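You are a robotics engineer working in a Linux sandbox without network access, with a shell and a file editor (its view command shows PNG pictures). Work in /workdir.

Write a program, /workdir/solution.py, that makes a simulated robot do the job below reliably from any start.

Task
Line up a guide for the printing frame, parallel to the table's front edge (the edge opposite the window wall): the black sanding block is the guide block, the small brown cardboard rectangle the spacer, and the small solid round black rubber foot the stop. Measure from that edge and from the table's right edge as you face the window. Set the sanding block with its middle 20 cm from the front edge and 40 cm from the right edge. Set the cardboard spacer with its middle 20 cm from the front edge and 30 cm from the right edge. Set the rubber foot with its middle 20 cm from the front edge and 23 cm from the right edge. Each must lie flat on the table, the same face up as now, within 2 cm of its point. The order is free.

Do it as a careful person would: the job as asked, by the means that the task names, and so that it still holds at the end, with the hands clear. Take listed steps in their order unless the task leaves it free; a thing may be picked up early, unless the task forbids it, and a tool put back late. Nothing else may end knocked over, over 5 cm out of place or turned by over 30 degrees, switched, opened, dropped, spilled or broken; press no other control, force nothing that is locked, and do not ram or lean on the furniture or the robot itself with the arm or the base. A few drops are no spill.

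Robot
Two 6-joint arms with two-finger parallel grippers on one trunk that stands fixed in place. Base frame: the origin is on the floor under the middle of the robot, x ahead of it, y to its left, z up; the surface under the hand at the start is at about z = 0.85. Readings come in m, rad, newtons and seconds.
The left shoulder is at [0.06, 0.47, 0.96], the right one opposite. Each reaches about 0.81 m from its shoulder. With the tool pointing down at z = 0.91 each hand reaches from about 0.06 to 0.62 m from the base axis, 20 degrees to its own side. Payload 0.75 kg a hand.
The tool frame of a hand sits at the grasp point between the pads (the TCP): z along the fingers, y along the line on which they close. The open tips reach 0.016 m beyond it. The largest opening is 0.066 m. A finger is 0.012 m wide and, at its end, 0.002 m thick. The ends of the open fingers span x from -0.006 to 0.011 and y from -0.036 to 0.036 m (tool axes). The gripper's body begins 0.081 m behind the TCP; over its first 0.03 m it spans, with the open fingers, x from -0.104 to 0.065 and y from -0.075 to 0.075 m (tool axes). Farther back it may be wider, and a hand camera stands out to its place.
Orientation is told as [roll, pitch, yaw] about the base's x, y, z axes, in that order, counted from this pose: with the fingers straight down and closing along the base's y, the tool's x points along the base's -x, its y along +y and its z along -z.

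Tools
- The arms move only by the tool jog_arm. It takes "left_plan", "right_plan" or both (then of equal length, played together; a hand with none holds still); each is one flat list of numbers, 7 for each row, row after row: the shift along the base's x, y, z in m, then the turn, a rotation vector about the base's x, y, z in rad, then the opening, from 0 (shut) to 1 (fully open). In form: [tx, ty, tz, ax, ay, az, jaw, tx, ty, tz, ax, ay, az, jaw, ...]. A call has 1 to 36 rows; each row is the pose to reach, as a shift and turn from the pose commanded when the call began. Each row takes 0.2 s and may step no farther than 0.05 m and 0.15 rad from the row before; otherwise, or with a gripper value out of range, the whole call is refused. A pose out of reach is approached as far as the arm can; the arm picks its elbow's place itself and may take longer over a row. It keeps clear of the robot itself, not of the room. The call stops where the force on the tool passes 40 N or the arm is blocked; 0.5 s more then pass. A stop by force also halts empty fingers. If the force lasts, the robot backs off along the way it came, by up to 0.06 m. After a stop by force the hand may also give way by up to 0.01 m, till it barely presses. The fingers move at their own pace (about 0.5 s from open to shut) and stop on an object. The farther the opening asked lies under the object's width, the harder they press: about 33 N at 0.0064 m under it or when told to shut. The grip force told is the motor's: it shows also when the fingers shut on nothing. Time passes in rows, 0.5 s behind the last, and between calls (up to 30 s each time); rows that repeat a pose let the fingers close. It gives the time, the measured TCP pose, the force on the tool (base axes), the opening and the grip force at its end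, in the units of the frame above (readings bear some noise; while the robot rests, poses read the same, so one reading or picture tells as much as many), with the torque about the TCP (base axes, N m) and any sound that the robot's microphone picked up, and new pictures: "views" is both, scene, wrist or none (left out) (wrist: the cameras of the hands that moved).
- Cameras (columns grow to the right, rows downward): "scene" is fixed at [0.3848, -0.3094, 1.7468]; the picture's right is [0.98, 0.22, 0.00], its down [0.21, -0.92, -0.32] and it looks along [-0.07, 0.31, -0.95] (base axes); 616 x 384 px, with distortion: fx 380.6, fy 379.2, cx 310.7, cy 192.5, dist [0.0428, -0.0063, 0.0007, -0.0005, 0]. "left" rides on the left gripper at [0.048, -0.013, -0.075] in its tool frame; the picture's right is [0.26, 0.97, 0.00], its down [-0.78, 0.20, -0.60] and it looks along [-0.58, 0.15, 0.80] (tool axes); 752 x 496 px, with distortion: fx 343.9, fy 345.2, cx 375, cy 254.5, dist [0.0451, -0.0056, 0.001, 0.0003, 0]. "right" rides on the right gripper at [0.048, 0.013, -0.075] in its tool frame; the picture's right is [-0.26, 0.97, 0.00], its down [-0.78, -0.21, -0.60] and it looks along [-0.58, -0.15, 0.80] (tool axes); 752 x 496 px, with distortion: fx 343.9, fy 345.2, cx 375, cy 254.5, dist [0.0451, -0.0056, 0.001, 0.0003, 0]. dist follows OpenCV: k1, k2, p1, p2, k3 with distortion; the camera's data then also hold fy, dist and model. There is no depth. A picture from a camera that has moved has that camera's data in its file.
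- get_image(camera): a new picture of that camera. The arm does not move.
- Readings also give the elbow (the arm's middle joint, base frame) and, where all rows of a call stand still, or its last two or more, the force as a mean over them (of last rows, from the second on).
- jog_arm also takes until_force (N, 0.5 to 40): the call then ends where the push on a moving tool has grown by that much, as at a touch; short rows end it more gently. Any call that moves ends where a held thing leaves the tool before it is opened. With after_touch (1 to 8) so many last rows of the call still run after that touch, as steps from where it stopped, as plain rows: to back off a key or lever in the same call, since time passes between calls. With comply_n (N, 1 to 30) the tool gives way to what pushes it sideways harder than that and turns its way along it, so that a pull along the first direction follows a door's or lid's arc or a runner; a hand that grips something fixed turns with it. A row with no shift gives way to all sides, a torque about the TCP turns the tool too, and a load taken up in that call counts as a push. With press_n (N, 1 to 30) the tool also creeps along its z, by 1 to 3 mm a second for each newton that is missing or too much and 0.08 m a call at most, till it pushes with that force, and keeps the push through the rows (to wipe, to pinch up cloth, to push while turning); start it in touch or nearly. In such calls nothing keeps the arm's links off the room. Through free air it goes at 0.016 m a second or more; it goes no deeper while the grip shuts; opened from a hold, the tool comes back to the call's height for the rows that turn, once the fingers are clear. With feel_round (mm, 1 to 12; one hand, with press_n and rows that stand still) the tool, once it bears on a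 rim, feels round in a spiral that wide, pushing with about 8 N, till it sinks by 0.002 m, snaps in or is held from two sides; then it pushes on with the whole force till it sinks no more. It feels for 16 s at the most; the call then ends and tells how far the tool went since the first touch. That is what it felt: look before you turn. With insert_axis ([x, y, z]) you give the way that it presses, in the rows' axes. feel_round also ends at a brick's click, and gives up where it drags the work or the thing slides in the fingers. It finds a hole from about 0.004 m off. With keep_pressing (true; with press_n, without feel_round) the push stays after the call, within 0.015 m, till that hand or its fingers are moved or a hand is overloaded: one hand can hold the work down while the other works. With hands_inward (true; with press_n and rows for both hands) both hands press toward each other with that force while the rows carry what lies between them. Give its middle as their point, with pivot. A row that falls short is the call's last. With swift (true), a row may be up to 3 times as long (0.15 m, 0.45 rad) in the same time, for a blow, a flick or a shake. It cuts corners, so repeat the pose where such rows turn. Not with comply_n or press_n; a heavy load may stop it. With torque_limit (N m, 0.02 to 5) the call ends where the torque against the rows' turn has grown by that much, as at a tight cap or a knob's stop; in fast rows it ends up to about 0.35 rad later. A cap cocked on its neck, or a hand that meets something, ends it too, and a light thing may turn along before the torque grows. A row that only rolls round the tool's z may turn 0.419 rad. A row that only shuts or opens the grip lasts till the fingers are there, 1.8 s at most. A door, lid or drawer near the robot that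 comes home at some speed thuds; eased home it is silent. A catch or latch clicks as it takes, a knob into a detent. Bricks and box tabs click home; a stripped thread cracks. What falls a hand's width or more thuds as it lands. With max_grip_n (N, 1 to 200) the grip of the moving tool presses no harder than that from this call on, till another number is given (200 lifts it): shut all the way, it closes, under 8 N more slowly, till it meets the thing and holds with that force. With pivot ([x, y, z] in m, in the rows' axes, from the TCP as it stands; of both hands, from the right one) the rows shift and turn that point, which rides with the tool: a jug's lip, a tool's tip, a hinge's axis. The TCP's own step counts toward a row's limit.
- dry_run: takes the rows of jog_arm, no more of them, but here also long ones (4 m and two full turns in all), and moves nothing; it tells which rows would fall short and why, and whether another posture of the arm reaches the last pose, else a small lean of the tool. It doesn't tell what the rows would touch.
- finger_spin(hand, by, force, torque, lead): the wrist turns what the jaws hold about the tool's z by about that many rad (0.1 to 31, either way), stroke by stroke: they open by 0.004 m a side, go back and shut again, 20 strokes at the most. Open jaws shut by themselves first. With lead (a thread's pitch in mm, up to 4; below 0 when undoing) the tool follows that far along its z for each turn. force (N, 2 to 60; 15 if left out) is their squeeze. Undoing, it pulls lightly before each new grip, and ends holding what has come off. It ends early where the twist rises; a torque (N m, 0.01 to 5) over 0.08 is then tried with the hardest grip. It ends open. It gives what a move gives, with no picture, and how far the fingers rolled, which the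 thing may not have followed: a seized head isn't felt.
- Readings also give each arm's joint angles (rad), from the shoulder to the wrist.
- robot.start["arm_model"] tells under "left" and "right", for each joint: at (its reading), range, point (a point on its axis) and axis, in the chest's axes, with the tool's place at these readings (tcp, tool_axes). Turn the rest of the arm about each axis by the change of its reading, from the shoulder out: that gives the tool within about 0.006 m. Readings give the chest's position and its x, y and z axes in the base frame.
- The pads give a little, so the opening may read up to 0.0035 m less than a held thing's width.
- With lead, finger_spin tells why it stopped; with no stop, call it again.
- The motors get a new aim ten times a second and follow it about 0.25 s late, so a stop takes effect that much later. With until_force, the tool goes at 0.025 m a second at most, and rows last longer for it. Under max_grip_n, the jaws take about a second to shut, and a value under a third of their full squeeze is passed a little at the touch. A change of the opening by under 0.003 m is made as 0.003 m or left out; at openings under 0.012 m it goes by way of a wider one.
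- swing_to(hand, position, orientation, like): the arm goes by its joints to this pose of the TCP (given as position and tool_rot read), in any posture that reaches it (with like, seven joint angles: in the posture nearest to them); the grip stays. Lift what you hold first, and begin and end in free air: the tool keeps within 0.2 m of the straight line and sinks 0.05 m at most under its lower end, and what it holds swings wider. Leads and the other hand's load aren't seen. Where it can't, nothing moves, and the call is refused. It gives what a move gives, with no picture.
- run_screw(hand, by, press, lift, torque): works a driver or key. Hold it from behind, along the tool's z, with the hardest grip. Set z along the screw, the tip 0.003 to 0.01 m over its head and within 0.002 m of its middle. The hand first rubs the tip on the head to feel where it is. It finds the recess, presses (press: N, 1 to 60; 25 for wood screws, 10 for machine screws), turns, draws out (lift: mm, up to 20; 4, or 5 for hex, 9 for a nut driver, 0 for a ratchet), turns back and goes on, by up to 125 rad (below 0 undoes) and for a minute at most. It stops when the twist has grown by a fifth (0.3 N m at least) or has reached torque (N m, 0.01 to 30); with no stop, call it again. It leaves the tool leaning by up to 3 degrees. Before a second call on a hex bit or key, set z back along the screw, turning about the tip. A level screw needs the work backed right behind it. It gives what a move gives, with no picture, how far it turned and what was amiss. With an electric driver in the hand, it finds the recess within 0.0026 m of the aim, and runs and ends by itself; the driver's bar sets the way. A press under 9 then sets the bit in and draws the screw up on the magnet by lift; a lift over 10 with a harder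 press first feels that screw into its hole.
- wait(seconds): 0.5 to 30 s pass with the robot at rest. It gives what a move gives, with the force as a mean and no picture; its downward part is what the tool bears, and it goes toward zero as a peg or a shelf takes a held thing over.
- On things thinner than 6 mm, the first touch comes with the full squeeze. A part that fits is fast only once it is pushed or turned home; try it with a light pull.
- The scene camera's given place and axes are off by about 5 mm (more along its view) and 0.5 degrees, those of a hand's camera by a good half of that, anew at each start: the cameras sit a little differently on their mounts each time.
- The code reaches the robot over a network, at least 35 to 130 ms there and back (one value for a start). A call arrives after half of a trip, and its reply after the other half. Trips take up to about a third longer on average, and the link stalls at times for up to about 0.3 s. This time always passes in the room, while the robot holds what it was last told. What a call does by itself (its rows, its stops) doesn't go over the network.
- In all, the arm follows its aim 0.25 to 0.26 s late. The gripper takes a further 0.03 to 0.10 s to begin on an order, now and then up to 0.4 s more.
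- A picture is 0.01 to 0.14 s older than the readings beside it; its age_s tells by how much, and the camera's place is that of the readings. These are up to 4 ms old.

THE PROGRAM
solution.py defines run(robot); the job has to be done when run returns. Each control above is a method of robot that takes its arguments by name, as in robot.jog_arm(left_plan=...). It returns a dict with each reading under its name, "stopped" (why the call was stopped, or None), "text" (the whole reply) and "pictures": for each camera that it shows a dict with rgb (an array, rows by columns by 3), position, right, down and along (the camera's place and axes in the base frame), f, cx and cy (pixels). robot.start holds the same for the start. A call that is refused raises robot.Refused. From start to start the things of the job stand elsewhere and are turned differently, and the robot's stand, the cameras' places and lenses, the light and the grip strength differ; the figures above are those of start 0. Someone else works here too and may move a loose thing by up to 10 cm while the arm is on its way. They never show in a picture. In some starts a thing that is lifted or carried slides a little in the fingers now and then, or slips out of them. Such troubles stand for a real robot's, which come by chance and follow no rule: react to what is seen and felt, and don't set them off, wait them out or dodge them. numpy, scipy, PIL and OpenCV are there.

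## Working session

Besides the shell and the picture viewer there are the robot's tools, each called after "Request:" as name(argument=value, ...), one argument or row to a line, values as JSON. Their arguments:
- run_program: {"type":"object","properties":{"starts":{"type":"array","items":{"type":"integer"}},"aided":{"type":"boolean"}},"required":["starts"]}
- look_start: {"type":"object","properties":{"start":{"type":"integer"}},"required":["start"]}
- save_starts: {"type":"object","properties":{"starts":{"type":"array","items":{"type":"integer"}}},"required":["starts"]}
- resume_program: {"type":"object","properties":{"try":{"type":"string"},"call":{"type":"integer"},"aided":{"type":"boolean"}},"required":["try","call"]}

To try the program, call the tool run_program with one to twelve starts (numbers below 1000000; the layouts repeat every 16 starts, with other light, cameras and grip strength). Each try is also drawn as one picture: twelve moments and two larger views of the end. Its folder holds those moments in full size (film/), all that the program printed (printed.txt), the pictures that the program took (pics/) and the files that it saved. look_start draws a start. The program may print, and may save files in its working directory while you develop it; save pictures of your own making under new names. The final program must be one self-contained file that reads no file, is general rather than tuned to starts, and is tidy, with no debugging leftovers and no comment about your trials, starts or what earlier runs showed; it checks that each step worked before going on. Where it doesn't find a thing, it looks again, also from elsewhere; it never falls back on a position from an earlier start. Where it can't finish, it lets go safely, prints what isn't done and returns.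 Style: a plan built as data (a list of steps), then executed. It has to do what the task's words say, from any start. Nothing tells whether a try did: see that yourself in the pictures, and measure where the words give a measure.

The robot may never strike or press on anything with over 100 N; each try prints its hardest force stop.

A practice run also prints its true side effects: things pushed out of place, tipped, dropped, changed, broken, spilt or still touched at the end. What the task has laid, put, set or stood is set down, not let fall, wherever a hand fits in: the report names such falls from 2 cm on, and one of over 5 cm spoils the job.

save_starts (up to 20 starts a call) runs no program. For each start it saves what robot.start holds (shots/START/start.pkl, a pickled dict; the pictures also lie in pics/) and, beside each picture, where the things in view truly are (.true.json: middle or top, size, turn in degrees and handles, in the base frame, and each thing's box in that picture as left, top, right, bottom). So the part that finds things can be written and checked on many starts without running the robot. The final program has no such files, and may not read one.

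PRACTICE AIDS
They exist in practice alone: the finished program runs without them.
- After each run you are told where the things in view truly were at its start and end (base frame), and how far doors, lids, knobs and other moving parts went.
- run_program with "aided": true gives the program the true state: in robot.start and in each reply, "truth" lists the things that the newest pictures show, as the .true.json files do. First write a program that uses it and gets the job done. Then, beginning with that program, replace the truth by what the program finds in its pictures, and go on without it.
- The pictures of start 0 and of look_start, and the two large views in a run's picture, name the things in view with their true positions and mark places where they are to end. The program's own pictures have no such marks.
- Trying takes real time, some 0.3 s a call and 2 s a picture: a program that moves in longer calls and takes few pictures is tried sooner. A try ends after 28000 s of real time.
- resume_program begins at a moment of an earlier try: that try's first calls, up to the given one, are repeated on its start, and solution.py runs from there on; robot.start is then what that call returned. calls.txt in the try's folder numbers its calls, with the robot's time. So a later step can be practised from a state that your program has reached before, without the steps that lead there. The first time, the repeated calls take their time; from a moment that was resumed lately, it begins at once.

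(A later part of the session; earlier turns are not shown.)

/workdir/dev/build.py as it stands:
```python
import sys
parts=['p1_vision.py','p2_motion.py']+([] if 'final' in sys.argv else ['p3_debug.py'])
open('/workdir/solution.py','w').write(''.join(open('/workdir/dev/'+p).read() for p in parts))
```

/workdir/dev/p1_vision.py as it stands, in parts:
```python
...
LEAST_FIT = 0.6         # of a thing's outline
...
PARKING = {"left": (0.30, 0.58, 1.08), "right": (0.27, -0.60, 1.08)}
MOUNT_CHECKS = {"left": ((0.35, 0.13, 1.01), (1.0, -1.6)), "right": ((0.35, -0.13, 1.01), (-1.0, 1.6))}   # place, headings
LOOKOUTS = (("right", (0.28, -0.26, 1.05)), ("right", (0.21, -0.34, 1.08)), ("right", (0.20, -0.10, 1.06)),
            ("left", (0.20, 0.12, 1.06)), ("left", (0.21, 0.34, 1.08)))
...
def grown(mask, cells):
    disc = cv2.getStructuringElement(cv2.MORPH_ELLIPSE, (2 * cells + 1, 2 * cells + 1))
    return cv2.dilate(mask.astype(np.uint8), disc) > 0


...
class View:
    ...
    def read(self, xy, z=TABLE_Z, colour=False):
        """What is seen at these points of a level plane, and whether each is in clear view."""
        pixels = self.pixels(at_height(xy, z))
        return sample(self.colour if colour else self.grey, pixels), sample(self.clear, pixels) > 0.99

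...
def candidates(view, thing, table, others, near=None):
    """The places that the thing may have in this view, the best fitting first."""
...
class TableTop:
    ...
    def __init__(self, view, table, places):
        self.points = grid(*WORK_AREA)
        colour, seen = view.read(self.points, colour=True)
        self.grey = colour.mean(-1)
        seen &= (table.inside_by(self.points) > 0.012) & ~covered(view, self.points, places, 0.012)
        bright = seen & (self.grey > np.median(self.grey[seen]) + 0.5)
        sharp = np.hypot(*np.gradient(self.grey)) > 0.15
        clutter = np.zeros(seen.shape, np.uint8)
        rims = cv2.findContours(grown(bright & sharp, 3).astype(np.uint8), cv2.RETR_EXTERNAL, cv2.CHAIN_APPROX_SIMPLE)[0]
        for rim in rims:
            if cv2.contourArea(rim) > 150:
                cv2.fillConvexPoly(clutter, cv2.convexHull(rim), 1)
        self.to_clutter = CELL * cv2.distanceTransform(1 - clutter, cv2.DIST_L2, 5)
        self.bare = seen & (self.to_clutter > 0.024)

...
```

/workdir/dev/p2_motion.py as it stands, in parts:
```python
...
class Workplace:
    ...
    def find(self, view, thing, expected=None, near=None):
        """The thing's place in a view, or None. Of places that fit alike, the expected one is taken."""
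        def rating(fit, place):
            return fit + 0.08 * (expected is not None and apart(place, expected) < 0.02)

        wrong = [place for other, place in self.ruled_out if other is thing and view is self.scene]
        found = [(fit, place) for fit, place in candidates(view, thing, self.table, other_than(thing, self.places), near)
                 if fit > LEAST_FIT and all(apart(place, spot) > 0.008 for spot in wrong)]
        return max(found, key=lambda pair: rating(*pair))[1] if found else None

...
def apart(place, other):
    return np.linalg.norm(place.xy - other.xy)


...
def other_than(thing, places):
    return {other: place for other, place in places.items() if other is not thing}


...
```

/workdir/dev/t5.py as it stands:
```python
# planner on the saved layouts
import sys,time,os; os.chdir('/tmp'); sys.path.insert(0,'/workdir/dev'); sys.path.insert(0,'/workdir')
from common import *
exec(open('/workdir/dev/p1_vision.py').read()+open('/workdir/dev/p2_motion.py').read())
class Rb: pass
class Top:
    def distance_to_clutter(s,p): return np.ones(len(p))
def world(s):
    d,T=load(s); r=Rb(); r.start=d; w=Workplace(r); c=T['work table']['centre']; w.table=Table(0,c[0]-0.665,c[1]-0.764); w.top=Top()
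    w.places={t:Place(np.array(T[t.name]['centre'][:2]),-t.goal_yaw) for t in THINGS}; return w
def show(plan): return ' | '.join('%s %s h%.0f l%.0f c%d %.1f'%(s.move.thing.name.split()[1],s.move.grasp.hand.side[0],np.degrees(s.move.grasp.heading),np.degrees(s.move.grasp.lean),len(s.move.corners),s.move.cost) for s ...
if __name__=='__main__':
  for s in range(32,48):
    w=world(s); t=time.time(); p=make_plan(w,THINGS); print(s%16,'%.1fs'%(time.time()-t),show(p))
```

```bash
cd /workdir/dev && python - <<'EOF'
v=open('p1_vision.py').read(); p=open('p2_motion.py').read()
def sub(s,a,b):
    assert s.count(a)==1,(s.count(a),a)
    return s.replace(a,b)
v=sub(v,'''MOUNT_CHECKS = {"left": ((0.35, 0.13, 1.01), (1.0, -1.6)), "right": ((0.35, -0.13, 1.01), (-1.0, 1.6))}   # place, headings
''','''MOUNT_CHECKS = {"left": ((0.35, 0.13, 1.01), (1.0, -1.6)),     # a place, and two headings to look along from it
                "right": ((0.35, -0.13, 1.01), (-1.0, 1.6))}
''')
v=sub(v,'''        rims = cv2.findContours(grown(bright & sharp, 3).astype(np.uint8), cv2.RETR_EXTERNAL, cv2.CHAIN_APPROX_SIMPLE)[0]
        for rim in rims:
''','''        bright_edges = grown(bright & sharp, 3).astype(np.uint8)
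        for rim in cv2.findContours(bright_edges, cv2.RETR_EXTERNAL, cv2.CHAIN_APPROX_SIMPLE)[0]:
''')
p=sub(p,'''        found = [(fit, place) for fit, place in candidates(view, thing, self.table, other_than(thing, self.places), near)
                 if fit > LEAST_FIT and all(apart(place, spot) > 0.008 for spot in wrong)]
''','''        found = candidates(view, thing, self.table, other_than(thing, self.places), near)
        found = [(fit, place) for fit, place in found
                 if fit > LEAST_FIT and all(apart(place, spot) > 0.008 for spot in wrong)]
''')
open('p1_vision.py','w').write(v); open('p2_motion.py','w').write(p)
EOF
(timeout 550 python t8.py 1 150 > /tmp/s1.txt &  timeout 550 python t8.py 2 150 > /tmp/s2.txt; wait); cut -c1-330 /tmp/s1.txt /tmp/s2.txt
```

```text
FAIL 7 2 cardboard spacer [('card', [345.0, 69.0], 4), ('rubb', [400.0, -80.0], 0), ('sand', [306.0, 204.0], -90)] 1s  || spacer l h4 l24 c0 6.8 | foot r h45 l0 c0 0.2 | block l h-90 l0 c0 3.7 || spacer r h0 l24 c0 15.1 | foot r h45 l0 c0 0.2 | block l h-90 l0 c0 3.7 || spacer r h0 l24 c0 15.1 | foot r h45 l0 c0 0.2 | block l h-
FAIL 2 1 rubber foot [('card', [400.0, -10.0], 0), ('rubb', [374.0, -213.0], 0), ('sand', [275.0, 101.0], -90)] 2s  || spacer r h0 l24 c0 4.1 | foot r h45 l0 c0 0.1 | block l h-90 l0 c0 3.7 || spacer r h0 l24 c0 15.0 | foot r h45 l0 c0 0.1 | block l h-90 l0 c0 3.7 || spacer r h0 l24 c0 15.0 | foot r h45 l0 c0 0.1 | block l h-90 
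FAIL 13 3 rubber foot [('card', [400.0, 40.0], 0), ('rubb', [438.0, -67.0], -4), ('sand', [400.0, 140.0], 90)] 2s  || spacer l h0 l16 c0 13.5 | foot r h41 l16 c0 1.9 | block l h-90 l0 c0 3.8 || spacer l h0 l16 c0 13.5 | foot r h45 l16 c0 1.8 | block l h-90 l0 c0 3.8 || spacer l h0 l16 c0 13.5 | foot r h45 l16 c0 1.8 | block l h-
FAIL 1 1 rubber foot [('card', [400.0, 40.0], 0), ('rubb', [257.0, -101.0], -2), ('sand', [266.0, 292.0], -90)] 2s  || spacer l h0 l16 c0 2.7 | foot r h43 l16 c0 2.1 | block l h-90 l0 c0 3.9 || spacer l h0 l16 c0 13.5 | foot r h45 l16 c0 1.8 | block l h-90 l0 c0 3.8 || spacer l h0 l16 c0 13.5 | foot r h45 l16 c0 1.8 | block l h-
FAIL 0 3 cardboard spacer [('card', [503.0, -25.0], -23), ('rubb', [450.0, -130.0], 0), ('sand', [450.0, 40.0], 90)] 117s  || foot r h45 l0 c0 0.2 | block l h-90 l24 c0 15.2 || foot r h45 l0 c0 0.2 | block l h-90 l24 c0 15.2 || foot r h45 l0 c0 0.2 | block l h-90 l24 c0 15.2
FAIL 4 0 cardboard spacer [('card', [301.0, -17.0], 2), ('rubb', [261.0, -238.0], 0), ('sand', [270.0, 137.0], -90)] 2s  || spacer r h2 l24 c0 4.2 | foot r h45 l0 c0 0.2 | block l h-90 l0 c0 3.7 || spacer r h0 l24 c0 15.0 | foot r h45 l0 c0 0.2 | block l h-90 l0 c0 3.7 || spacer r h0 l24 c0 15.0 | foot r h45 l0 c0 0.2 | block l 
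FAIL 11 1 rubber foot [('card', [450.0, 40.0], 0), ('rubb', [291.0, -90.0], 6), ('sand', [352.0, 303.0], -90)] 1s  || spacer l h0 l24 c0 4.2 | foot r h51 l24 c0 2.7 | block l h-90 l0 c0 4.0 || spacer l h0 l24 c0 15.1 | foot r h45 l24 c0 2.6 | block l h-90 l0 c0 3.9 || spacer l h0 l24 c0 15.1 | foot r h45 l24 c0 2.6 | block l h-9
FAIL 1 1 rubber foot [('card', [400.0, 40.0], 0), ('rubb', [304.0, -133.0], 1), ('sand', [266.0, 292.0], -90)] 2s  || spacer l h0 l16 c0 2.7 | foot r h46 l16 c0 1.8 | block l h-90 l0 c0 3.9 || spacer l h0 l16 c0 13.5 | foot r h45 l16 c0 1.8 | block l h-90 l0 c0 3.8 || spacer l h0 l16 c0 13.5 | foot r h45 l16 c0 1.8 | block l h-9
FAIL 0 3 sanding block [('card', [450.0, -60.0], 0), ('rubb', [450.0, -130.0], 0), ('sand', [432.0, 109.0], 82)] 1s  || spacer r h0 l24 c0 4.0 | foot r h45 l0 c0 0.2 | block l h-98 l24 c0 7.0 || spacer r h0 l24 c0 14.3 | foot r h45 l0 c0 0.2 | block l h-90 l24 c0 7.0 || spacer r h0 l24 c0 14.3 | foot r h45 l0 c0 0.2 | block l h-
FAIL 9 2 cardboard spacer [('card', [340.0, 68.0], 5), ('rubb', [400.0, -80.0], 0), ('sand', [400.0, 90.0], 90)] 5s  || spacer l h5 l0 c1 2.9 | spacer r h0 l24 c1 8.3 | foot r h45 l0 c0 0.2 | block l h-90 l0 c0 3.7 || spacer r h0 l24 c0 15.0 | foot r h45 l0 c0 0.2 | block l h-90 l0 c0 3.7 || spacer r h0 l24 c0 15.0 | foot r h45 
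FAIL 1 2 sanding block [('card', [400.0, 40.0], 0), ('rubb', [400.0, -30.0], 0), ('sand', [286.0, 376.0], -82)] 2s  || spacer l h0 l16 c0 3.2 | foot r h45 l16 c0 1.8 | block l h-82 l0 c0 4.0 || spacer l h0 l16 c0 13.5 | foot r h45 l16 c0 1.8 | block l h-90 l0 c0 3.8 || spacer l h0 l16 c0 13.5 | foot r h45 l16 c0 1.8 | block l h-
FAIL 14 0 cardboard spacer [('card', [367.0, -102.0], 2), ('rubb', [333.0, -276.0], 0), ('sand', [300.0, 150.0], -90)] 2s  || spacer r h2 l24 c0 4.1 | foot r h45 l0 c0 0.2 | block l h-90 l0 c0 3.7 || spacer r h0 l24 c0 15.0 | foot r h45 l0 c0 0.1 | block l h-90 l0 c0 3.7 || spacer r h0 l24 c0 15.0 | foot r h45 l0 c0 0.1 | block 
FAIL 7 0 rubber foot [('card', [288.0, -82.0], 0), ('rubb', [349.0, -105.0], 2), ('sand', [306.0, 204.0], -90)] 2s  || spacer r h0 l24 c1 5.2 | foot r h47 l0 c0 0.1 | block l h-90 l0 c0 3.7 || spacer r h0 l24 c0 15.1 | foot r h45 l0 c0 0.2 | block l h-90 l0 c0 3.7 || spacer r h0 l24 c0 15.1 | foot r h45 l0 c0 0.2 | block l h-90 
FAIL 0 1 sanding block [('card', [345.0, -45.0], 0), ('rubb', [450.0, -130.0], 0), ('sand', [405.0, 59.0], -82)] 1s  || spacer r h0 l24 c0 3.6 | foot r h45 l0 c0 0.2 | block l h-82 l24 c0 7.0 || spacer r h0 l24 c0 14.3 | foot r h45 l0 c0 0.2 | block l h-90 l24 c0 7.0 || spacer r h0 l24 c0 14.3 | foot r h45 l0 c0 0.2 | block l h-
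FAIL 6 1 sanding block [('card', [400.0, -10.0], 0), ('rubb', [268.0, -121.0], 0), ('sand', [277.0, 2.0], -83)] 2s  || spacer r h0 l24 c0 4.1 | foot r h45 l0 c0 0.2 | block l h-83 l0 c1 4.7 || spacer r h0 l24 c0 15.0 | foot r h45 l0 c0 0.1 | block l h-90 l0 c0 3.7 || spacer r h0 l24 c0 15.0 | foot r h45 l0 c0 0.1 | block l h-90 
FAIL 10 3 sanding block [('card', [400.0, 40.0], 0), ('rubb', [400.0, -30.0], 0), ('sand', [480.0, 177.0], 96)] 2s  || spacer l h0 l16 c0 3.2 | foot r h45 l16 c0 1.8 | block l h-84 l0 c0 3.9 || spacer l h0 l16 c0 13.5 | foot r h45 l16 c0 1.8 | block l h-90 l0 c0 3.8 || spacer l h0 l16 c0 13.5 | foot r h45 l16 c0 1.8 | block l h-
FAIL 3 1 rubber foot [('card', [400.0, -10.0], 0), ('rubb', [289.0, -204.0], 8), ('sand', [296.0, 213.0], -90)] 2s  || spacer r h0 l24 c0 4.2 | foot r h53 l0 c0 0.2 | block l h-90 l0 c0 3.7 || spacer r h0 l24 c0 15.1 | foot r h45 l0 c0 0.2 | block l h-90 l0 c0 3.7 || spacer r h0 l24 c0 15.1 | foot r h45 l0 c0 0.2 | block l h-90 
FAIL 6 1 rubber foot [('card', [400.0, -10.0], 0), ('rubb', [257.0, -201.0], -6), ('sand', [285.0, 94.0], -90)] 2s  || spacer r h0 l24 c0 4.1 | foot r h39 l0 c0 0.2 | block l h-90 l0 c0 3.7 || spacer r h0 l24 c0 15.0 | foot r h45 l0 c0 0.1 | block l h-90 l0 c0 3.7 || spacer r h0 l24 c0 15.0 | foot r h45 l0 c0 0.1 | block l h-90 
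FAIL 10 3 sanding block [('card', [400.0, 40.0], 0), ('rubb', [400.0, -30.0], 0), ('sand', [461.0, 97.0], 100)] 2s  || spacer l h0 l16 c0 3.2 | foot r h45 l16 c0 1.8 | block l h-80 l16 c1 6.6 || spacer l h0 l16 c0 13.5 | foot r h45 l16 c0 1.8 | block l h-90 l0 c0 3.8 || spacer l h0 l16 c0 13.5 | foot r h45 l16 c0 1.8 | block l h
FAIL 15 2 sanding block [('card', [400.0, -10.0], 0), ('rubb', [400.0, -80.0], 0), ('sand', [287.0, 330.0], -91)] 2s  || spacer r h0 l24 c0 4.7 | foot r h45 l0 c0 0.2 | block l h-91 l0 c0 4.0 || spacer r h0 l24 c0 15.1 | foot r h45 l0 c0 0.2 | block l h-90 l0 c0 3.7 || spacer r h0 l24 c0 15.1 | foot r h45 l0 c0 0.2 | block l h-9
FAIL 4 0 cardboard spacer [('card', [294.0, -144.0], 0), ('rubb', [261.0, -238.0], 0), ('sand', [270.0, 137.0], -90)] 2s  || spacer r h0 l24 c0 4.2 | foot r h45 l0 c0 0.2 | block l h-90 l0 c0 3.7 || spacer r h0 l24 c0 15.0 | foot r h45 l0 c0 0.2 | block l h-90 l0 c0 3.7 || spacer r h0 l24 c0 15.0 | foot r h45 l0 c0 0.2 | block l
FAIL 2 1 rubber foot [('card', [400.0, -10.0], 0), ('rubb', [231.0, -230.0], 6), ('sand', [275.0, 101.0], -90)] 1s  || spacer r h0 l24 c0 4.1 | foot r h51 l0 c0 0.1 | block l h-90 l0 c0 3.7 || spacer r h0 l24 c0 15.0 | foot r h45 l0 c0 0.1 | block l h-90 l0 c0 3.7 || spacer r h0 l24 c0 15.0 | foot r h45 l0 c0 0.1 | block l h-90 
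FAIL 7 3 sanding block [('card', [400.0, -10.0], 0), ('rubb', [400.0, -80.0], 0), ('sand', [344.0, 90.0], 112)] 2s  || spacer r h0 l8 c0 14.7 | foot r h45 l0 c0 0.2 | block l h-68 l0 c0 3.7 || spacer r h0 l24 c0 15.1 | foot r h45 l0 c0 0.2 | block l h-90 l0 c0 3.7 || spacer r h0 l24 c0 15.1 | foot r h45 l0 c0 0.2 | block l h-90 
FAIL 11 0 cardboard spacer [('card', [308.0, 139.0], -4), ('rubb', [326.0, -13.0], 0), ('sand', [352.0, 303.0], -90)] 1s  || spacer l h-4 l24 c0 4.2 | foot r h45 l24 c0 2.8 | block l h-90 l0 c0 4.0 || spacer l h0 l24 c0 15.1 | foot r h45 l24 c0 2.6 | block l h-90 l0 c0 3.9 || spacer l h0 l24 c0 15.1 | foot r h45 l24 c0 2.6 | blo
FAIL 1 3 rubber foot [('card', [400.0, 40.0], 0), ('rubb', [464.0, -104.0], 2), ('sand', [400.0, 140.0], 90)] 2s  || spacer l h0 l16 c0 13.5 | foot r h47 l16 c0 1.8 | block l h-90 l0 c0 3.8 || spacer l h0 l16 c0 13.5 | foot r h45 l16 c0 1.8 | block l h-90 l0 c0 3.8 || spacer l h0 l16 c0 13.5 | foot r h45 l16 c0 1.8 | block l h-9
FAIL 9 2 cardboard spacer [('card', [325.0, 33.0], 0), ('rubb', [400.0, -80.0], 0), ('sand', [400.0, 90.0], 90)] 2s  || spacer r h-0 l24 c1 9.8 | foot r h45 l0 c0 0.2 | block l h-90 l0 c0 3.7 || spacer r h0 l24 c0 15.0 | foot r h45 l0 c0 0.2 | block l h-90 l0 c0 3.7 || spacer r h0 l24 c0 15.0 | foot r h45 l0 c0 0.2 | block l h-9
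FAIL 12 0 cardboard spacer [('card', [334.0, -99.0], -8), ('rubb', [315.0, -166.0], 0), ('sand', [300.0, 117.0], -90)] 2s  || spacer r h-8 l24 c0 14.1 | foot r h45 l16 c0 1.8 | block l h-90 l0 c0 3.8 || spacer l h0 l16 c0 13.5 | foot r h45 l16 c0 1.8 | block l h-90 l0 c0 3.8 || spacer l h0 l16 c0 13.5 | foot r h45 l16 c0 1.8 | b
FAIL 15 3 rubber foot [('card', [400.0, -10.0], 0), ('rubb', [443.0, -98.0], 1), ('sand', [400.0, 90.0], 90)] 2s  || spacer r h0 l24 c0 15.1 | foot r h46 l8 c0 0.9 | block l h-90 l0 c0 3.7 || spacer r h0 l24 c0 15.1 | foot r h45 l0 c0 0.2 | block l h-90 l0 c0 3.7 || spacer r h0 l24 c0 15.1 | foot r h45 l0 c0 0.2 | block l h-90 l
FAIL 15 3 cardboard spacer [('card', [331.0, -48.0], -5), ('rubb', [400.0, -80.0], 0), ('sand', [400.0, 90.0], 90)] 2s  || spacer r h-5 l24 c0 7.4 | foot r h45 l0 c0 0.2 | block l h-90 l0 c0 3.7 || spacer r h0 l24 c0 15.1 | foot r h45 l0 c0 0.2 | block l h-90 l0 c0 3.7 || spacer r h0 l24 c0 15.1 | foot r h45 l0 c0 0.2 | block l 
FAIL 10 0 rubber foot [('card', [254.0, 72.0], 0), ('rubb', [320.0, 23.0], 2), ('sand', [276.0, 312.0], -90)] 2s  || foot r h92 l16 c0 2.4 | spacer l h0 l16 c0 2.9 | block l h-90 l0 c0 3.9 || spacer l h0 l16 c0 13.5 | foot r h45 l16 c0 1.8 | block l h-90 l0 c0 3.8 || spacer l h0 l16 c0 13.5 | foot r h45 l16 c0 1.8 | block l h-90
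FAIL 13 1 rubber foot [('card', [400.0, 40.0], 0), ('rubb', [234.0, 4.0], 0), ('sand', [264.0, 207.0], -90)] 2s  || spacer l h0 l16 c0 2.7 | foot r h45 l16 c0 2.2 | block l h-90 l0 c0 3.8 || spacer l h0 l16 c0 13.5 | foot r h45 l16 c0 1.8 | block l h-90 l0 c0 3.8 || spacer l h0 l16 c0 13.5 | foot r h45 l16 c0 1.8 | block l h-90 
FAIL 0 0 rubber foot [('card', [345.0, -45.0], 0), ('rubb', [320.0, -236.0], -10), ('sand', [335.0, 47.0], -90)] 1s  || foot r h35 l0 c0 0.2 | block l h-90 l24 c0 7.0 | spacer r h0 l24 c1 7.8 || spacer r h0 l24 c0 14.3 | foot r h45 l0 c0 0.2 | block l h-90 l24 c0 7.0 || spacer r h0 l24 c0 14.3 | foot r h45 l0 c0 0.2 | block l h-
FAIL 14 1 rubber foot [('card', [400.0, -10.0], 0), ('rubb', [426.0, -265.0], -8), ('sand', [300.0, 150.0], -90)] 2s  || spacer r h0 l24 c0 4.1 | foot r h37 l0 c0 0.3 | block l h-90 l0 c0 3.7 || spacer r h0 l24 c0 15.0 | foot r h45 l0 c0 0.1 | block l h-90 l0 c0 3.7 || spacer r h0 l24 c0 15.0 | foot r h45 l0 c0 0.1 | block l h-9
FAIL 7 3 rubber foot [('card', [400.0, -10.0], 0), ('rubb', [359.0, -160.0], -7), ('sand', [400.0, 90.0], 90)] 2s  || spacer r h0 l24 c0 15.1 | foot r h38 l0 c0 0.3 | block l h-90 l0 c0 3.7 || spacer r h0 l24 c0 15.1 | foot r h45 l0 c0 0.2 | block l h-90 l0 c0 3.7 || spacer r h0 l24 c0 15.1 | foot r h45 l0 c0 0.2 | block l h-90 
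FAIL 4 2 sanding block [('card', [400.0, -10.0], 0), ('rubb', [400.0, -80.0], 0), ('sand', [352.0, 152.0], -79)] 2s  || spacer r h0 l24 c0 4.7 | foot r h45 l0 c0 0.2 | block l h-79 l0 c0 3.7 || spacer r h0 l24 c0 15.0 | foot r h45 l0 c0 0.2 | block l h-90 l0 c0 3.7 || spacer r h0 l24 c0 15.0 | foot r h45 l0 c0 0.2 | block l h-90
FAIL 10 1 rubber foot [('card', [400.0, 40.0], 0), ('rubb', [285.0, 36.0], 10), ('sand', [276.0, 312.0], -90)] 2s  || spacer l h0 l16 c0 2.7 | foot r h55 l16 c1 2.9 | block l h-90 l0 c0 3.9 || spacer l h0 l16 c0 13.5 | foot r h45 l16 c0 1.8 | block l h-90 l0 c0 3.8 || spacer l h0 l16 c0 13.5 | foot r h45 l16 c0 1.8 | block l h-9
FAIL 5 0 rubber foot [('card', [278.0, 19.0], 0), ('rubb', [353.0, -207.0], 17), ('sand', [265.0, 112.0], -90)] 2s  || foot r h62 l0 c0 0.4 | block l h-90 l16 c1 6.4 | spacer r h0 l16 c1 7.1 || spacer r h0 l16 c0 13.5 | foot r h45 l0 c0 0.0 | block l h-90 l16 c0 5.4 || spacer r h0 l16 c0 13.5 | foot r h45 l0 c0 0.0 | block l h-9
FAIL 1 2 sanding block [('card', [400.0, 40.0], 0), ('rubb', [400.0, -30.0], 0), ('sand', [250.0, 375.0], -101)] 2s  || spacer l h0 l16 c0 3.2 | foot r h45 l16 c0 1.8 | block l h-101 l0 c0 4.3 || spacer l h0 l16 c0 13.5 | foot r h45 l16 c0 1.8 | block l h-90 l0 c0 3.8 || spacer l h0 l16 c0 13.5 | foot r h45 l16 c0 1.8 | block l 
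FAIL 14 3 rubber foot [('card', [400.0, -10.0], 0), ('rubb', [329.0, -125.0], -6), ('sand', [400.0, 90.0], 90)] 2s  || spacer r h0 l24 c0 15.0 | foot r h39 l0 c0 0.2 | block l h-90 l0 c0 3.7 || spacer r h0 l24 c0 15.0 | foot r h45 l0 c0 0.1 | block l h-90 l0 c0 3.7 || spacer r h0 l24 c0 15.0 | foot r h45 l0 c0 0.1 | block l h-90
FAIL 0 0 rubber foot [('card', [345.0, -45.0], 0), ('rubb', [396.0, -269.0], 6), ('sand', [335.0, 47.0], -90)] 1s  || foot r h51 l0 c0 0.4 | block l h-90 l24 c0 7.0 | spacer r h0 l24 c1 7.8 || spacer r h0 l24 c0 14.3 | foot r h45 l0 c0 0.2 | block l h-90 l24 c0 7.0 || spacer r h0 l24 c0 14.3 | foot r h45 l0 c0 0.2 | block l h-90
FAIL 15 3 cardboard spacer [('card', [437.0, 2.0], -5), ('rubb', [400.0, -80.0], 0), ('sand', [400.0, 90.0], 90)] 5s  || block l h-90 l0 c0 3.7 | spacer l h-5 l24 c0 7.0 | foot r h45 l0 c0 0.2 | block l h-90 l0 c0 3.7 || spacer r h0 l24 c0 15.1 | foot r h45 l0 c0 0.2 | block l h-90 l0 c0 3.7 || spacer r h0 l24 c0 15.1 | foot r h
FAIL 11 0 cardboard spacer [('card', [393.0, 124.0], 3), ('rubb', [326.0, -13.0], 0), ('sand', [352.0, 303.0], -90)] 1s  || spacer l h3 l24 c0 4.2 | foot r h45 l24 c0 2.8 | block l h-90 l0 c0 4.0 || spacer l h0 l24 c0 15.1 | foot r h45 l24 c0 2.6 | block l h-90 l0 c0 3.9 || spacer l h0 l24 c0 15.1 | foot r h45 l24 c0 2.6 | block
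FAIL 3 3 rubber foot [('card', [400.0, -10.0], 0), ('rubb', [485.0, -55.0], 2), ('sand', [400.0, 90.0], 90)] 2s  || spacer r h0 l24 c0 15.1 | foot r h47 l24 c0 2.6 | block l h-90 l0 c0 3.7 || spacer r h0 l24 c0 15.1 | foot r h45 l0 c0 0.2 | block l h-90 l0 c0 3.7 || spacer r h0 l24 c0 15.1 | foot r h45 l0 c0 0.2 | block l h-90 l
FAIL 10 0 cardboard spacer [('card', [236.0, 40.0], 1), ('rubb', [284.0, -3.0], 0), ('sand', [276.0, 312.0], -90)] 2s  || foot r h90 l16 c0 2.4 | spacer l h1 l16 c0 3.0 | block l h-90 l0 c0 3.9 || spacer l h0 l16 c0 13.5 | foot r h45 l16 c0 1.8 | block l h-90 l0 c0 3.8 || spacer l h0 l16 c0 13.5 | foot r h45 l16 c0 1.8 | block l
FAIL 1 2 sanding block [('card', [400.0, 40.0], 0), ('rubb', [400.0, -30.0], 0), ('sand', [283.0, 259.0], -95)] 2s  || spacer l h0 l16 c0 3.2 | foot r h45 l16 c0 1.8 | block l h-95 l0 c0 3.9 || spacer l h0 l16 c0 13.5 | foot r h45 l16 c0 1.8 | block l h-90 l0 c0 3.8 || spacer l h0 l16 c0 13.5 | foot r h45 l16 c0 1.8 | block l h-
FAIL 4 0 cardboard spacer [('card', [285.0, -122.0], -3), ('rubb', [261.0, -238.0], 0), ('sand', [270.0, 137.0], -90)] 2s  || spacer r h-3 l24 c0 4.2 | foot r h45 l0 c0 0.2 | block l h-90 l0 c0 3.7 || spacer r h0 l24 c0 15.0 | foot r h45 l0 c0 0.2 | block l h-90 l0 c0 3.7 || spacer r h0 l24 c0 15.0 | foot r h45 l0 c0 0.2 | block
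< truncated lines 47-257 >
..., -89)] 1s  || spacer r h0 l24 c0 3.6 | foot r h45 l0 c0 0.2 | block l h-89 l24 c0 7.0 || spacer r h0 l24 c0 14.3 | foot r h45 l0 c0 0.2 | block l h-90 l24 c0 7.0 || spacer r h0 l24 c0 14.3 | foot r h45 l0 c0 0.2 | block l h-
FAIL 12 3 rubber foot [('card', [400.0, 40.0], 0), ('rubb', [353.0, -70.0], 7), ('sand', [400.0, 140.0], 90)] 2s  || spacer l h0 l16 c0 13.5 | foot r h52 l16 c0 1.7 | block l h-90 l0 c0 3.8 || spacer l h0 l16 c0 13.5 | foot r h45 l16 c0 1.8 | block l h-90 l0 c0 3.8 || spacer l h0 l16 c0 13.5 | foot r h45 l16 c0 1.8 | block l h-9
FAIL 10 2 sanding block [('card', [400.0, 40.0], 0), ('rubb', [400.0, -30.0], 0), ('sand', [245.0, 393.0], -95)] 2s  || spacer l h0 l16 c0 3.2 | foot r h45 l16 c0 1.8 | block l h-95 l0 c0 4.3 || spacer l h0 l16 c0 13.5 | foot r h45 l16 c0 1.8 | block l h-90 l0 c0 3.8 || spacer l h0 l16 c0 13.5 | foot r h45 l16 c0 1.8 | block l h
FAIL 12 2 sanding block [('card', [400.0, 40.0], 0), ('rubb', [400.0, -30.0], 0), ('sand', [261.0, 148.0], -87)] 2s  || spacer l h0 l16 c0 3.2 | foot r h45 l16 c0 1.8 | block l h-87 l0 c0 3.8 || spacer l h0 l16 c0 13.5 | foot r h45 l16 c0 1.8 | block l h-90 l0 c0 3.8 || spacer l h0 l16 c0 13.5 | foot r h45 l16 c0 1.8 | block l h
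FAIL 14 0 cardboard spacer [('card', [293.0, -0.0], -2), ('rubb', [333.0, -276.0], 0), ('sand', [300.0, 150.0], -90)] 2s  || spacer r h-2 l24 c0 4.1 | foot r h45 l0 c0 0.2 | block l h-90 l0 c0 3.7 || spacer r h0 l24 c0 15.0 | foot r h45 l0 c0 0.1 | block l h-90 l0 c0 3.7 || spacer r h0 l24 c0 15.0 | foot r h45 l0 c0 0.1 | block 
FAIL 4 1 rubber foot [('card', [400.0, -10.0], 0), ('rubb', [293.0, -269.0], -7), ('sand', [270.0, 137.0], -90)] 2s  || spacer r h0 l24 c0 4.2 | foot r h38 l0 c0 0.3 | block l h-90 l0 c0 3.7 || spacer r h0 l24 c0 15.0 | foot r h45 l0 c0 0.2 | block l h-90 l0 c0 3.7 || spacer r h0 l24 c0 15.0 | foot r h45 l0 c0 0.2 | block l h-90
FAIL 7 3 sanding block [('card', [400.0, -10.0], 0), ('rubb', [400.0, -80.0], 0), ('sand', [327.0, 28.0], 84)] 2s  || spacer r h0 l16 c0 6.2 | foot r h45 l0 c0 0.2 | block l h-96 l0 c1 4.9 || spacer r h0 l24 c0 15.1 | foot r h45 l0 c0 0.2 | block l h-90 l0 c0 3.7 || spacer r h0 l24 c0 15.1 | foot r h45 l0 c0 0.2 | block l h-90 l
FAIL 9 1 rubber foot [('card', [298.0, -3.0], 0), ('rubb', [338.0, -55.0], 5), ('sand', [280.0, 92.0], -90)] 1s  || foot r h95 l0 c0 0.8 | block l h-90 l0 c0 3.7 | spacer r h0 l24 c0 7.3 || spacer r h0 l24 c0 15.0 | foot r h45 l0 c0 0.2 | block l h-90 l0 c0 3.7 || spacer r h0 l24 c0 15.0 | foot r h45 l0 c0 0.2 | block l h-90 l0 
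FAIL 10 0 cardboard spacer [('card', [303.0, 35.0], -20), ('rubb', [284.0, -3.0], 0), ('sand', [276.0, 312.0], -90)] 2s  || foot r h90 l16 c1 15.3 | spacer l h-20 l16 c0 2.7 | block l h-90 l0 c0 3.9 || spacer l h0 l16 c0 13.5 | foot r h45 l16 c0 1.8 | block l h-90 l0 c0 3.8 || spacer l h0 l16 c0 13.5 | foot r h45 l16 c0 1.8 | bl
FAIL 12 1 rubber foot [('card', [400.0, 40.0], 0), ('rubb', [270.0, -181.0], 0), ('sand', [300.0, 117.0], -90)] 2s  || spacer l h0 l16 c0 2.7 | foot r h45 l16 c0 1.9 | block l h-90 l0 c0 3.8 || spacer l h0 l16 c0 13.5 | foot r h45 l16 c0 1.8 | block l h-90 l0 c0 3.8 || spacer l h0 l16 c0 13.5 | foot r h45 l16 c0 1.8 | block l h-
FAIL 6 2 sanding block [('card', [400.0, -10.0], 0), ('rubb', [400.0, -80.0], 0), ('sand', [332.0, 6.0], -84)] 2s  || spacer r h0 l8 c0 10.6 | foot r h45 l0 c0 0.1 | block l h-84 l8 c1 7.6 || spacer r h0 l24 c0 15.0 | foot r h45 l0 c0 0.1 | block l h-90 l0 c0 3.7 || spacer r h0 l24 c0 15.0 | foot r h45 l0 c0 0.1 | block l h-90 l
FAIL 11 2 sanding block [('card', [450.0, 40.0], 0), ('rubb', [450.0, -30.0], 0), ('sand', [322.0, 324.0], -99)] 1s  || spacer l h0 l24 c0 4.8 | foot r h45 l24 c0 2.6 | block l h-99 l0 c0 4.2 || spacer l h0 l24 c0 15.1 | foot r h45 l24 c0 2.6 | block l h-90 l0 c0 3.9 || spacer l h0 l24 c0 15.1 | foot r h45 l24 c0 2.6 | block l h
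FAIL 10 2 rubber foot [('card', [400.0, 40.0], 0), ('rubb', [371.0, -54.0], -18), ('sand', [276.0, 312.0], -90)] 2s  || spacer l h0 l16 c0 2.7 | foot r h72 l16 c0 2.1 | block l h-90 l0 c0 3.9 || spacer l h0 l16 c0 13.5 | foot r h45 l16 c0 1.8 | block l h-90 l0 c0 3.8 || spacer l h0 l16 c0 13.5 | foot r h45 l16 c0 1.8 | block l h
FAIL 5 1 cardboard spacer [('card', [310.0, -63.0], 1), ('rubb', [400.0, -130.0], 0), ('sand', [265.0, 112.0], -90)] 2s  || spacer r h1 l8 c0 1.9 | foot r h45 l0 c0 0.0 | block l h-90 l16 c0 5.4 || spacer r h0 l16 c0 13.5 | foot r h45 l0 c0 0.0 | block l h-90 l16 c0 5.4 || spacer r h0 l16 c0 13.5 | foot r h45 l0 c0 0.0 | block l
FAIL 8 0 rubber foot [('card', [278.0, -69.0], 0), ('rubb', [381.0, -152.0], -3), ('sand', [261.0, 214.0], -90)] 2s  || spacer r h0 l24 c0 4.1 | foot r h42 l0 c0 0.2 | block l h-90 l0 c0 3.7 || spacer r h0 l24 c0 15.0 | foot r h45 l0 c0 0.1 | block l h-90 l0 c0 3.7 || spacer r h0 l24 c0 15.0 | foot r h45 l0 c0 0.1 | block l h-90
FAIL 3 0 cardboard spacer [('card', [278.0, -79.0], 8), ('rubb', [282.0, -152.0], 0), ('sand', [296.0, 213.0], -90)] 2s  || spacer r h8 l24 c0 4.2 | foot r h45 l0 c0 0.2 | block l h-90 l0 c0 3.7 || spacer r h0 l24 c0 15.1 | foot r h45 l0 c0 0.2 | block l h-90 l0 c0 3.7 || spacer r h0 l24 c0 15.1 | foot r h45 l0 c0 0.2 | block l 
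FAIL 3 0 cardboard spacer [('card', [275.0, -79.0], -16), ('rubb', [282.0, -152.0], 0), ('sand', [296.0, 213.0], -90)] 2s  || spacer r h-16 l24 c0 4.2 | foot r h45 l0 c0 0.2 | block l h-90 l0 c0 3.7 || spacer r h0 l24 c0 15.1 | foot r h45 l0 c0 0.2 | block l h-90 l0 c0 3.7 || spacer r h0 l24 c0 15.1 | foot r h45 l0 c0 0.2 | bloc
FAIL 6 2 sanding block [('card', [400.0, -10.0], 0), ('rubb', [400.0, -80.0], 0), ('sand', [302.0, 60.0], -93)] 2s  || spacer r h0 l24 c0 4.7 | foot r h45 l0 c0 0.1 | block l h-93 l0 c0 3.7 || spacer r h0 l24 c0 15.0 | foot r h45 l0 c0 0.1 | block l h-90 l0 c0 3.7 || spacer r h0 l24 c0 15.0 | foot r h45 l0 c0 0.1 | block l h-90 
FAIL 13 1 rubber foot [('card', [400.0, 40.0], 0), ('rubb', [330.0, -64.0], 5), ('sand', [264.0, 207.0], -90)] 2s  || spacer l h0 l16 c0 2.7 | foot r h50 l16 c0 1.8 | block l h-90 l0 c0 3.8 || spacer l h0 l16 c0 13.5 | foot r h45 l16 c0 1.8 | block l h-90 l0 c0 3.8 || spacer l h0 l16 c0 13.5 | foot r h45 l16 c0 1.8 | block l h-9
FAIL 0 1 sanding block [('card', [345.0, -45.0], 0), ('rubb', [450.0, -130.0], 0), ('sand', [282.0, -4.0], -92)] 2s  || spacer r h0 l8 c0 6.9 | foot r h45 l0 c0 0.2 | block l h-92 l24 c0 7.0 || spacer r h0 l24 c0 14.3 | foot r h45 l0 c0 0.2 | block l h-90 l24 c0 7.0 || spacer r h0 l24 c0 14.3 | foot r h45 l0 c0 0.2 | block l h-9
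FAIL 2 3 cardboard spacer [('card', [362.0, -23.0], -2), ('rubb', [400.0, -80.0], 0), ('sand', [400.0, 90.0], 90)] 2s  || spacer r h-2 l24 c0 7.3 | foot r h45 l0 c0 0.1 | block l h-90 l0 c0 3.7 || spacer r h0 l24 c0 15.0 | foot r h45 l0 c0 0.1 | block l h-90 l0 c0 3.7 || spacer r h0 l24 c0 15.0 | foot r h45 l0 c0 0.1 | block l h
FAIL 10 3 sanding block [('card', [400.0, 40.0], 0), ('rubb', [400.0, -30.0], 0), ('sand', [394.0, 198.0], 94)] 2s  || spacer l h0 l16 c0 3.2 | foot r h45 l16 c0 1.8 | block l h-86 l0 c0 3.8 || spacer l h0 l16 c0 13.5 | foot r h45 l16 c0 1.8 | block l h-90 l0 c0 3.8 || spacer l h0 l16 c0 13.5 | foot r h45 l16 c0 1.8 | block l h-
FAIL 5 1 cardboard spacer [('card', [346.0, -36.0], 3), ('rubb', [400.0, -130.0], 0), ('sand', [265.0, 112.0], -90)] 2s  || spacer r h3 l8 c0 1.8 | foot r h45 l0 c0 0.0 | block l h-90 l16 c0 5.4 || spacer r h0 l16 c0 13.5 | foot r h45 l0 c0 0.0 | block l h-90 l16 c0 5.4 || spacer r h0 l16 c0 13.5 | foot r h45 l0 c0 0.0 | block l
FAIL 3 0 cardboard spacer [('card', [260.0, -46.0], 3), ('rubb', [282.0, -152.0], 0), ('sand', [296.0, 213.0], -90)] 2s  || spacer r h3 l24 c0 4.2 | foot r h45 l0 c0 0.2 | block l h-90 l0 c0 3.7 || spacer r h0 l24 c0 15.1 | foot r h45 l0 c0 0.2 | block l h-90 l0 c0 3.7 || spacer r h0 l24 c0 15.1 | foot r h45 l0 c0 0.2 | block l 
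FAIL 5 3 sanding block [('card', [400.0, -60.0], 0), ('rubb', [400.0, -130.0], 0), ('sand', [361.0, 27.0], 96)] 1s  || foot r h45 l0 c0 0.0 | block l h-84 l16 c0 5.4 | spacer r h0 l16 c0 13.5 || spacer r h0 l16 c0 13.5 | foot r h45 l0 c0 0.0 | block l h-90 l16 c0 5.4 || spacer r h0 l16 c0 13.5 | foot r h45 l0 c0 0.0 | block l h-
FAIL 3 3 sanding block [('card', [400.0, -10.0], 0), ('rubb', [400.0, -80.0], 0), ('sand', [401.0, 160.0], 82)] 2s  || spacer r h0 l24 c0 4.7 | foot r h45 l0 c0 0.2 | block l h-98 l0 c0 4.0 || spacer r h0 l24 c0 15.1 | foot r h45 l0 c0 0.2 | block l h-90 l0 c0 3.7 || spacer r h0 l24 c0 15.1 | foot r h45 l0 c0 0.2 | block l h-90 
FAIL 1 2 cardboard spacer [('card', [418.0, 113.0], 2), ('rubb', [400.0, -30.0], 0), ('sand', [266.0, 292.0], -90)] 2s  || spacer l h2 l16 c0 2.7 | foot r h45 l16 c0 1.8 | block l h-90 l0 c0 3.9 || spacer l h0 l16 c0 13.5 | foot r h45 l16 c0 1.8 | block l h-90 l0 c0 3.8 || spacer l h0 l16 c0 13.5 | foot r h45 l16 c0 1.8 | block 
FAIL 7 3 rubber foot [('card', [400.0, -10.0], 0), ('rubb', [403.0, -119.0], -6), ('sand', [400.0, 90.0], 90)] 2s  || spacer r h0 l24 c0 15.1 | foot r h39 l0 c0 0.3 | block l h-90 l0 c0 3.7 || spacer r h0 l24 c0 15.1 | foot r h45 l0 c0 0.2 | block l h-90 l0 c0 3.7 || spacer r h0 l24 c0 15.1 | foot r h45 l0 c0 0.2 | block l h-90 
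FAIL 3 0 cardboard spacer [('card', [294.0, 7.0], -6), ('rubb', [282.0, -152.0], 0), ('sand', [296.0, 213.0], -90)] 2s  || spacer r h-6 l24 c0 4.2 | foot r h45 l0 c0 0.2 | block l h-90 l0 c0 3.7 || spacer r h0 l24 c0 15.1 | foot r h45 l0 c0 0.2 | block l h-90 l0 c0 3.7 || spacer r h0 l24 c0 15.1 | foot r h45 l0 c0 0.2 | block l 
FAIL 6 1 rubber foot [('card', [400.0, -10.0], 0), ('rubb', [340.0, -79.0], -17), ('sand', [285.0, 94.0], -90)] 2s  || spacer r h0 l24 c0 4.1 | foot r h73 l0 c0 0.4 | block l h-90 l0 c0 3.7 || spacer r h0 l24 c0 15.0 | foot r h45 l0 c0 0.1 | block l h-90 l0 c0 3.7 || spacer r h0 l24 c0 15.0 | foot r h45 l0 c0 0.1 | block l h-90 
FAIL 12 1 rubber foot [('card', [400.0, 40.0], 0), ('rubb', [404.0, -126.0], 8), ('sand', [300.0, 117.0], -90)] 2s  || spacer l h0 l16 c0 2.7 | foot r h53 l16 c0 1.8 | block l h-90 l0 c0 3.8 || spacer l h0 l16 c0 13.5 | foot r h45 l16 c0 1.8 | block l h-90 l0 c0 3.8 || spacer l h0 l16 c0 13.5 | foot r h45 l16 c0 1.8 | block l h-
FAIL 12 2 rubber foot [('card', [400.0, 40.0], 0), ('rubb', [460.0, -42.0], -7), ('sand', [300.0, 117.0], -90)] 2s  || spacer l h0 l16 c0 2.7 | foot r h38 l24 c0 2.8 | block l h-90 l0 c0 3.8 || spacer l h0 l16 c0 13.5 | foot r h45 l16 c0 1.8 | block l h-90 l0 c0 3.8 || spacer l h0 l16 c0 13.5 | foot r h45 l16 c0 1.8 | block l h-
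FAIL 2 0 cardboard spacer [('card', [251.0, -12.0], -3), ('rubb', [307.0, -226.0], 0), ('sand', [275.0, 101.0], -90)] 2s  || spacer r h-3 l24 c0 4.1 | foot r h45 l0 c0 0.1 | block l h-90 l0 c0 3.7 || spacer r h0 l24 c0 15.0 | foot r h45 l0 c0 0.1 | block l h-90 l0 c0 3.7 || spacer r h0 l24 c0 15.0 | foot r h45 l0 c0 0.1 | block 
FAIL 5 3 rubber foot [('card', [400.0, -60.0], 0), ('rubb', [470.0, -117.0], -8), ('sand', [400.0, 40.0], 90)] 2s  || spacer r h0 l16 c0 13.5 | foot r h37 l8 c0 1.0 | block l h-90 l16 c0 5.4 || spacer r h0 l16 c0 13.5 | foot r h45 l0 c0 0.0 | block l h-90 l16 c0 5.4 || spacer r h0 l16 c0 13.5 | foot r h45 l0 c0 0.0 | block l h-9
FAIL 7 0 rubber foot [('card', [288.0, -82.0], 0), ('rubb', [258.0, -235.0], 12), ('sand', [306.0, 204.0], -90)] 2s  || spacer r h0 l24 c0 4.2 | foot r h57 l0 c0 0.2 | block l h-90 l0 c0 3.7 || spacer r h0 l24 c0 15.1 | foot r h45 l0 c0 0.2 | block l h-90 l0 c0 3.7 || spacer r h0 l24 c0 15.1 | foot r h45 l0 c0 0.2 | block l h-90
FAIL 3 0 cardboard spacer [('card', [354.0, -2.0], 3), ('rubb', [282.0, -152.0], 0), ('sand', [296.0, 213.0], -90)] 2s  || spacer r h3 l24 c0 4.2 | foot r h45 l0 c0 0.2 | block l h-90 l0 c0 3.7 || spacer r h0 l24 c0 15.1 | foot r h45 l0 c0 0.2 | block l h-90 l0 c0 3.7 || spacer r h0 l24 c0 15.1 | foot r h45 l0 c0 0.2 | block l h
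FAIL 11 0 cardboard spacer [('card', [374.0, 122.0], 11), ('rubb', [326.0, -13.0], 0), ('sand', [352.0, 303.0], -90)] 1s  || spacer l h11 l24 c0 4.2 | foot r h45 l24 c0 2.8 | block l h-90 l0 c0 4.0 || spacer l h0 l24 c0 15.1 | foot r h45 l24 c0 2.6 | block l h-90 l0 c0 3.9 || spacer l h0 l24 c0 15.1 | foot r h45 l24 c0 2.6 | blo
FAIL 5 1 cardboard spacer [('card', [360.0, 29.0], 1), ('rubb', [400.0, -130.0], 0), ('sand', [265.0, 112.0], -90)] 1s  || spacer r h1 l24 c0 6.5 | foot r h45 l0 c0 0.0 | block l h-90 l16 c0 5.4 || spacer r h0 l16 c0 13.5 | foot r h45 l0 c0 0.0 | block l h-90 l16 c0 5.4 || spacer r h0 l16 c0 13.5 | foot r h45 l0 c0 0.0 | block l
FAIL 10 1 rubber foot [('card', [400.0, 40.0], 0), ('rubb', [257.0, -32.0], -5), ('sand', [276.0, 312.0], -90)] 2s  || spacer l h0 l16 c0 2.7 | foot r h40 l16 c0 2.2 | block l h-90 l0 c0 3.9 || spacer l h0 l16 c0 13.5 | foot r h45 l16 c0 1.8 | block l h-90 l0 c0 3.8 || spacer l h0 l16 c0 13.5 | foot r h45 l16 c0 1.8 | block l h-
FAIL 0 0 rubber foot [('card', [345.0, -45.0], 0), ('rubb', [429.0, -295.0], 6), ('sand', [335.0, 47.0], -90)] 1s  || foot r h51 l0 c0 0.4 | block l h-90 l24 c0 7.0 | spacer r h0 l24 c1 7.8 || spacer r h0 l24 c0 14.3 | foot r h45 l0 c0 0.2 | block l h-90 l24 c0 7.0 || spacer r h0 l24 c0 14.3 | foot r h45 l0 c0 0.2 | block l h-90
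FAIL 13 2 sanding block [('card', [400.0, 40.0], 0), ('rubb', [400.0, -30.0], 0), ('sand', [298.0, 180.0], -90)] 2s  || spacer l h0 l16 c0 3.2 | foot r h45 l16 c0 1.8 | block l h-90 l0 c0 3.8 || spacer l h0 l16 c0 13.5 | foot r h45 l16 c0 1.8 | block l h-90 l0 c0 3.8 || spacer l h0 l16 c0 13.5 | foot r h45 l16 c0 1.8 | block l h
FAIL 14 2 sanding block [('card', [400.0, -10.0], 0), ('rubb', [400.0, -80.0], 0), ('sand', [327.0, 131.0], -111)] 2s  || spacer r h0 l24 c0 4.7 | foot r h45 l0 c0 0.1 | block l h-111 l0 c0 4.0 || spacer r h0 l24 c0 15.0 | foot r h45 l0 c0 0.1 | block l h-90 l0 c0 3.7 || spacer r h0 l24 c0 15.0 | foot r h45 l0 c0 0.1 | block l h
FAIL 4 2 sanding block [('card', [400.0, -10.0], 0), ('rubb', [400.0, -80.0], 0), ('sand', [273.0, 220.0], -84)] 2s  || spacer r h0 l24 c0 4.7 | foot r h45 l0 c0 0.2 | block l h-84 l0 c0 3.7 || spacer r h0 l24 c0 15.0 | foot r h45 l0 c0 0.2 | block l h-90 l0 c0 3.7 || spacer r h0 l24 c0 15.0 | foot r h45 l0 c0 0.2 | block l h-90
FAIL 8 3 rubber foot [('card', [400.0, -10.0], 0), ('rubb', [332.0, -63.0], 0), ('sand', [400.0, 90.0], 90)] 2s  || spacer r h0 l24 c0 15.0 | foot r h45 l0 c0 0.2 | block l h-90 l0 c0 3.7 || spacer r h0 l24 c0 15.0 | foot r h45 l0 c0 0.1 | block l h-90 l0 c0 3.7 || spacer r h0 l24 c0 15.0 | foot r h45 l0 c0 0.1 | block l h-90 l0
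FAIL 5 3 sanding block [('card', [400.0, -60.0], 0), ('rubb', [400.0, -130.0], 0), ('sand', [465.0, 45.0], 84)] 2s  || spacer r h0 l8 c0 2.3 | foot r h45 l0 c0 0.0 | block l h-96 l24 c0 9.3 || spacer r h0 l16 c0 13.5 | foot r h45 l0 c0 0.0 | block l h-90 l16 c0 5.4 || spacer r h0 l16 c0 13.5 | foot r h45 l0 c0 0.0 | block l h-90
n 150 bad 150 with stop 150 max time 7
```

```bash
cd /workdir/dev && sed -i 's/w.top=Top()/w.top=Top(); w.is_measured=True/' t5.py && (timeout 550 python t8.py 1 150 > /tmp/s1.txt &  timeout 550 python t8.py 2 150 > /tmp/s2.txt; wait); tail -n 8 /tmp/s1.txt /tmp/s2.txt | cut -c1-260
```

```text
==> /tmp/s1.txt <==
FAIL 0 3 cardboard spacer [('card', [503.0, -25.0], -23), ('rubb', [450.0, -130.0], 0), ('sand', [450.0, 40.0], 90)] 6s  || 
FAIL 0 2 sanding block [('card', [345.0, -45.0], 0), ('rubb', [450.0, -130.0], 0), ('sand', [530.0, -14.0], 99)] 15s  || spacer r h0 l24 c0 3.6 || 
n 150 bad 2 with stop 9 max time 15

==> /tmp/s2.txt <==
n 150 bad 0 with stop 3 max time 2
```

```bash
cd /workdir/dev && python build.py && sed -i 's/^LEANS = .*/LEANS = np.radians([32])/' /workdir/solution.py && grep -n "^LEANS" /workdir/solution.py && python -c "import ast;ast.parse(open('/workdir/solution.py').read())"
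```

```text
33:LEANS = np.radians([32])
```

Request:
run_program(
  starts=[0,11],
  aided=true,
)

```text
start 0: the program ran to its end; ended at 252 s after 180 calls; force stops 0; side effects: none; picture: runs/011_start0/film.png
truly, at the start (base frame, m): sanding block middle [0.335, 0.047, 0.87], turned -90.0 degrees; work table middle [0.915, 0.404, 0.425], turned -90.0 degrees; cardboard spacer middle [0.345, -0.045, 0.852], turned -90.0 degrees; rubber foot middle [0.361, -0.325, 0.856], turned 51.0 degrees
truly, at the end (base frame, m): sanding block middle [0.452, 0.037, 0.87], turned -90.0 degrees; work table middle [0.915, 0.404, 0.425], turned -90.0 degrees; cardboard spacer middle [0.454, -0.057, 0.852], turned -90.0 degrees; rubber foot middle [0.454, -0.126, 0.856], turned 52.0 degrees; squeegee middle [0.594, 0.449, 0.861], turned -86.0 degrees; long tape strip middle [0.589, 0.735, 0.857], its own corners [[0.559, 0.873, 0.86], [0.572, 0.599, 0.883], [0.619, 0.599, 0.874], [0.607, 0.874, 0.864]], 100% lying open; short tape strip middle [0.647, 0.67, 0.855], its own corners [[0.637, 0.726, 0.851], [0.632, 0.617, 0.866], [0.656, 0.616, 0.863], [0.661, 0.724, 0.852]], 100% lying open; release paper middle [0.636, 0.735, 0.859], its own corners [[0.545, 0.886, 0.863], [0.56, 0.584, 0.893], [0.726, 0.584, 0.862], [0.713, 0.886, 0.887]], 100% lying open
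Looking again: the fingers met something over the sanding block

start 11: the program ran to its end; ended at 267 s after 187 calls; force stops 0; side effects: none; picture: runs/011_start11/film.png
truly, at the start (base frame, m): sanding block middle [0.352, 0.303, 0.87], turned -90.0 degrees; work table middle [0.915, 0.504, 0.425], turned -90.0 degrees; cardboard spacer middle [0.337, 0.099, 0.852], turned -90.0 degrees; rubber foot middle [0.326, -0.013, 0.856], turned 109.0 degrees; squeegee middle [0.594, 0.549, 0.861], turned -86.0 degrees; cloth tape roll middle [0.755, 0.485, 0.874], turned -90.0 degrees
truly, at the end (base frame, m): sanding block middle [0.451, 0.141, 0.87], turned -91.0 degrees; work table middle [0.915, 0.504, 0.425], turned -90.0 degrees; cardboard spacer middle [0.451, 0.044, 0.852], turned -89.0 degrees; rubber foot middle [0.452, -0.025, 0.856], turned 109.0 degrees; squeegee middle [0.594, 0.549, 0.861], turned -86.0 degrees
Looking again: the fingers met something over the sanding block
```

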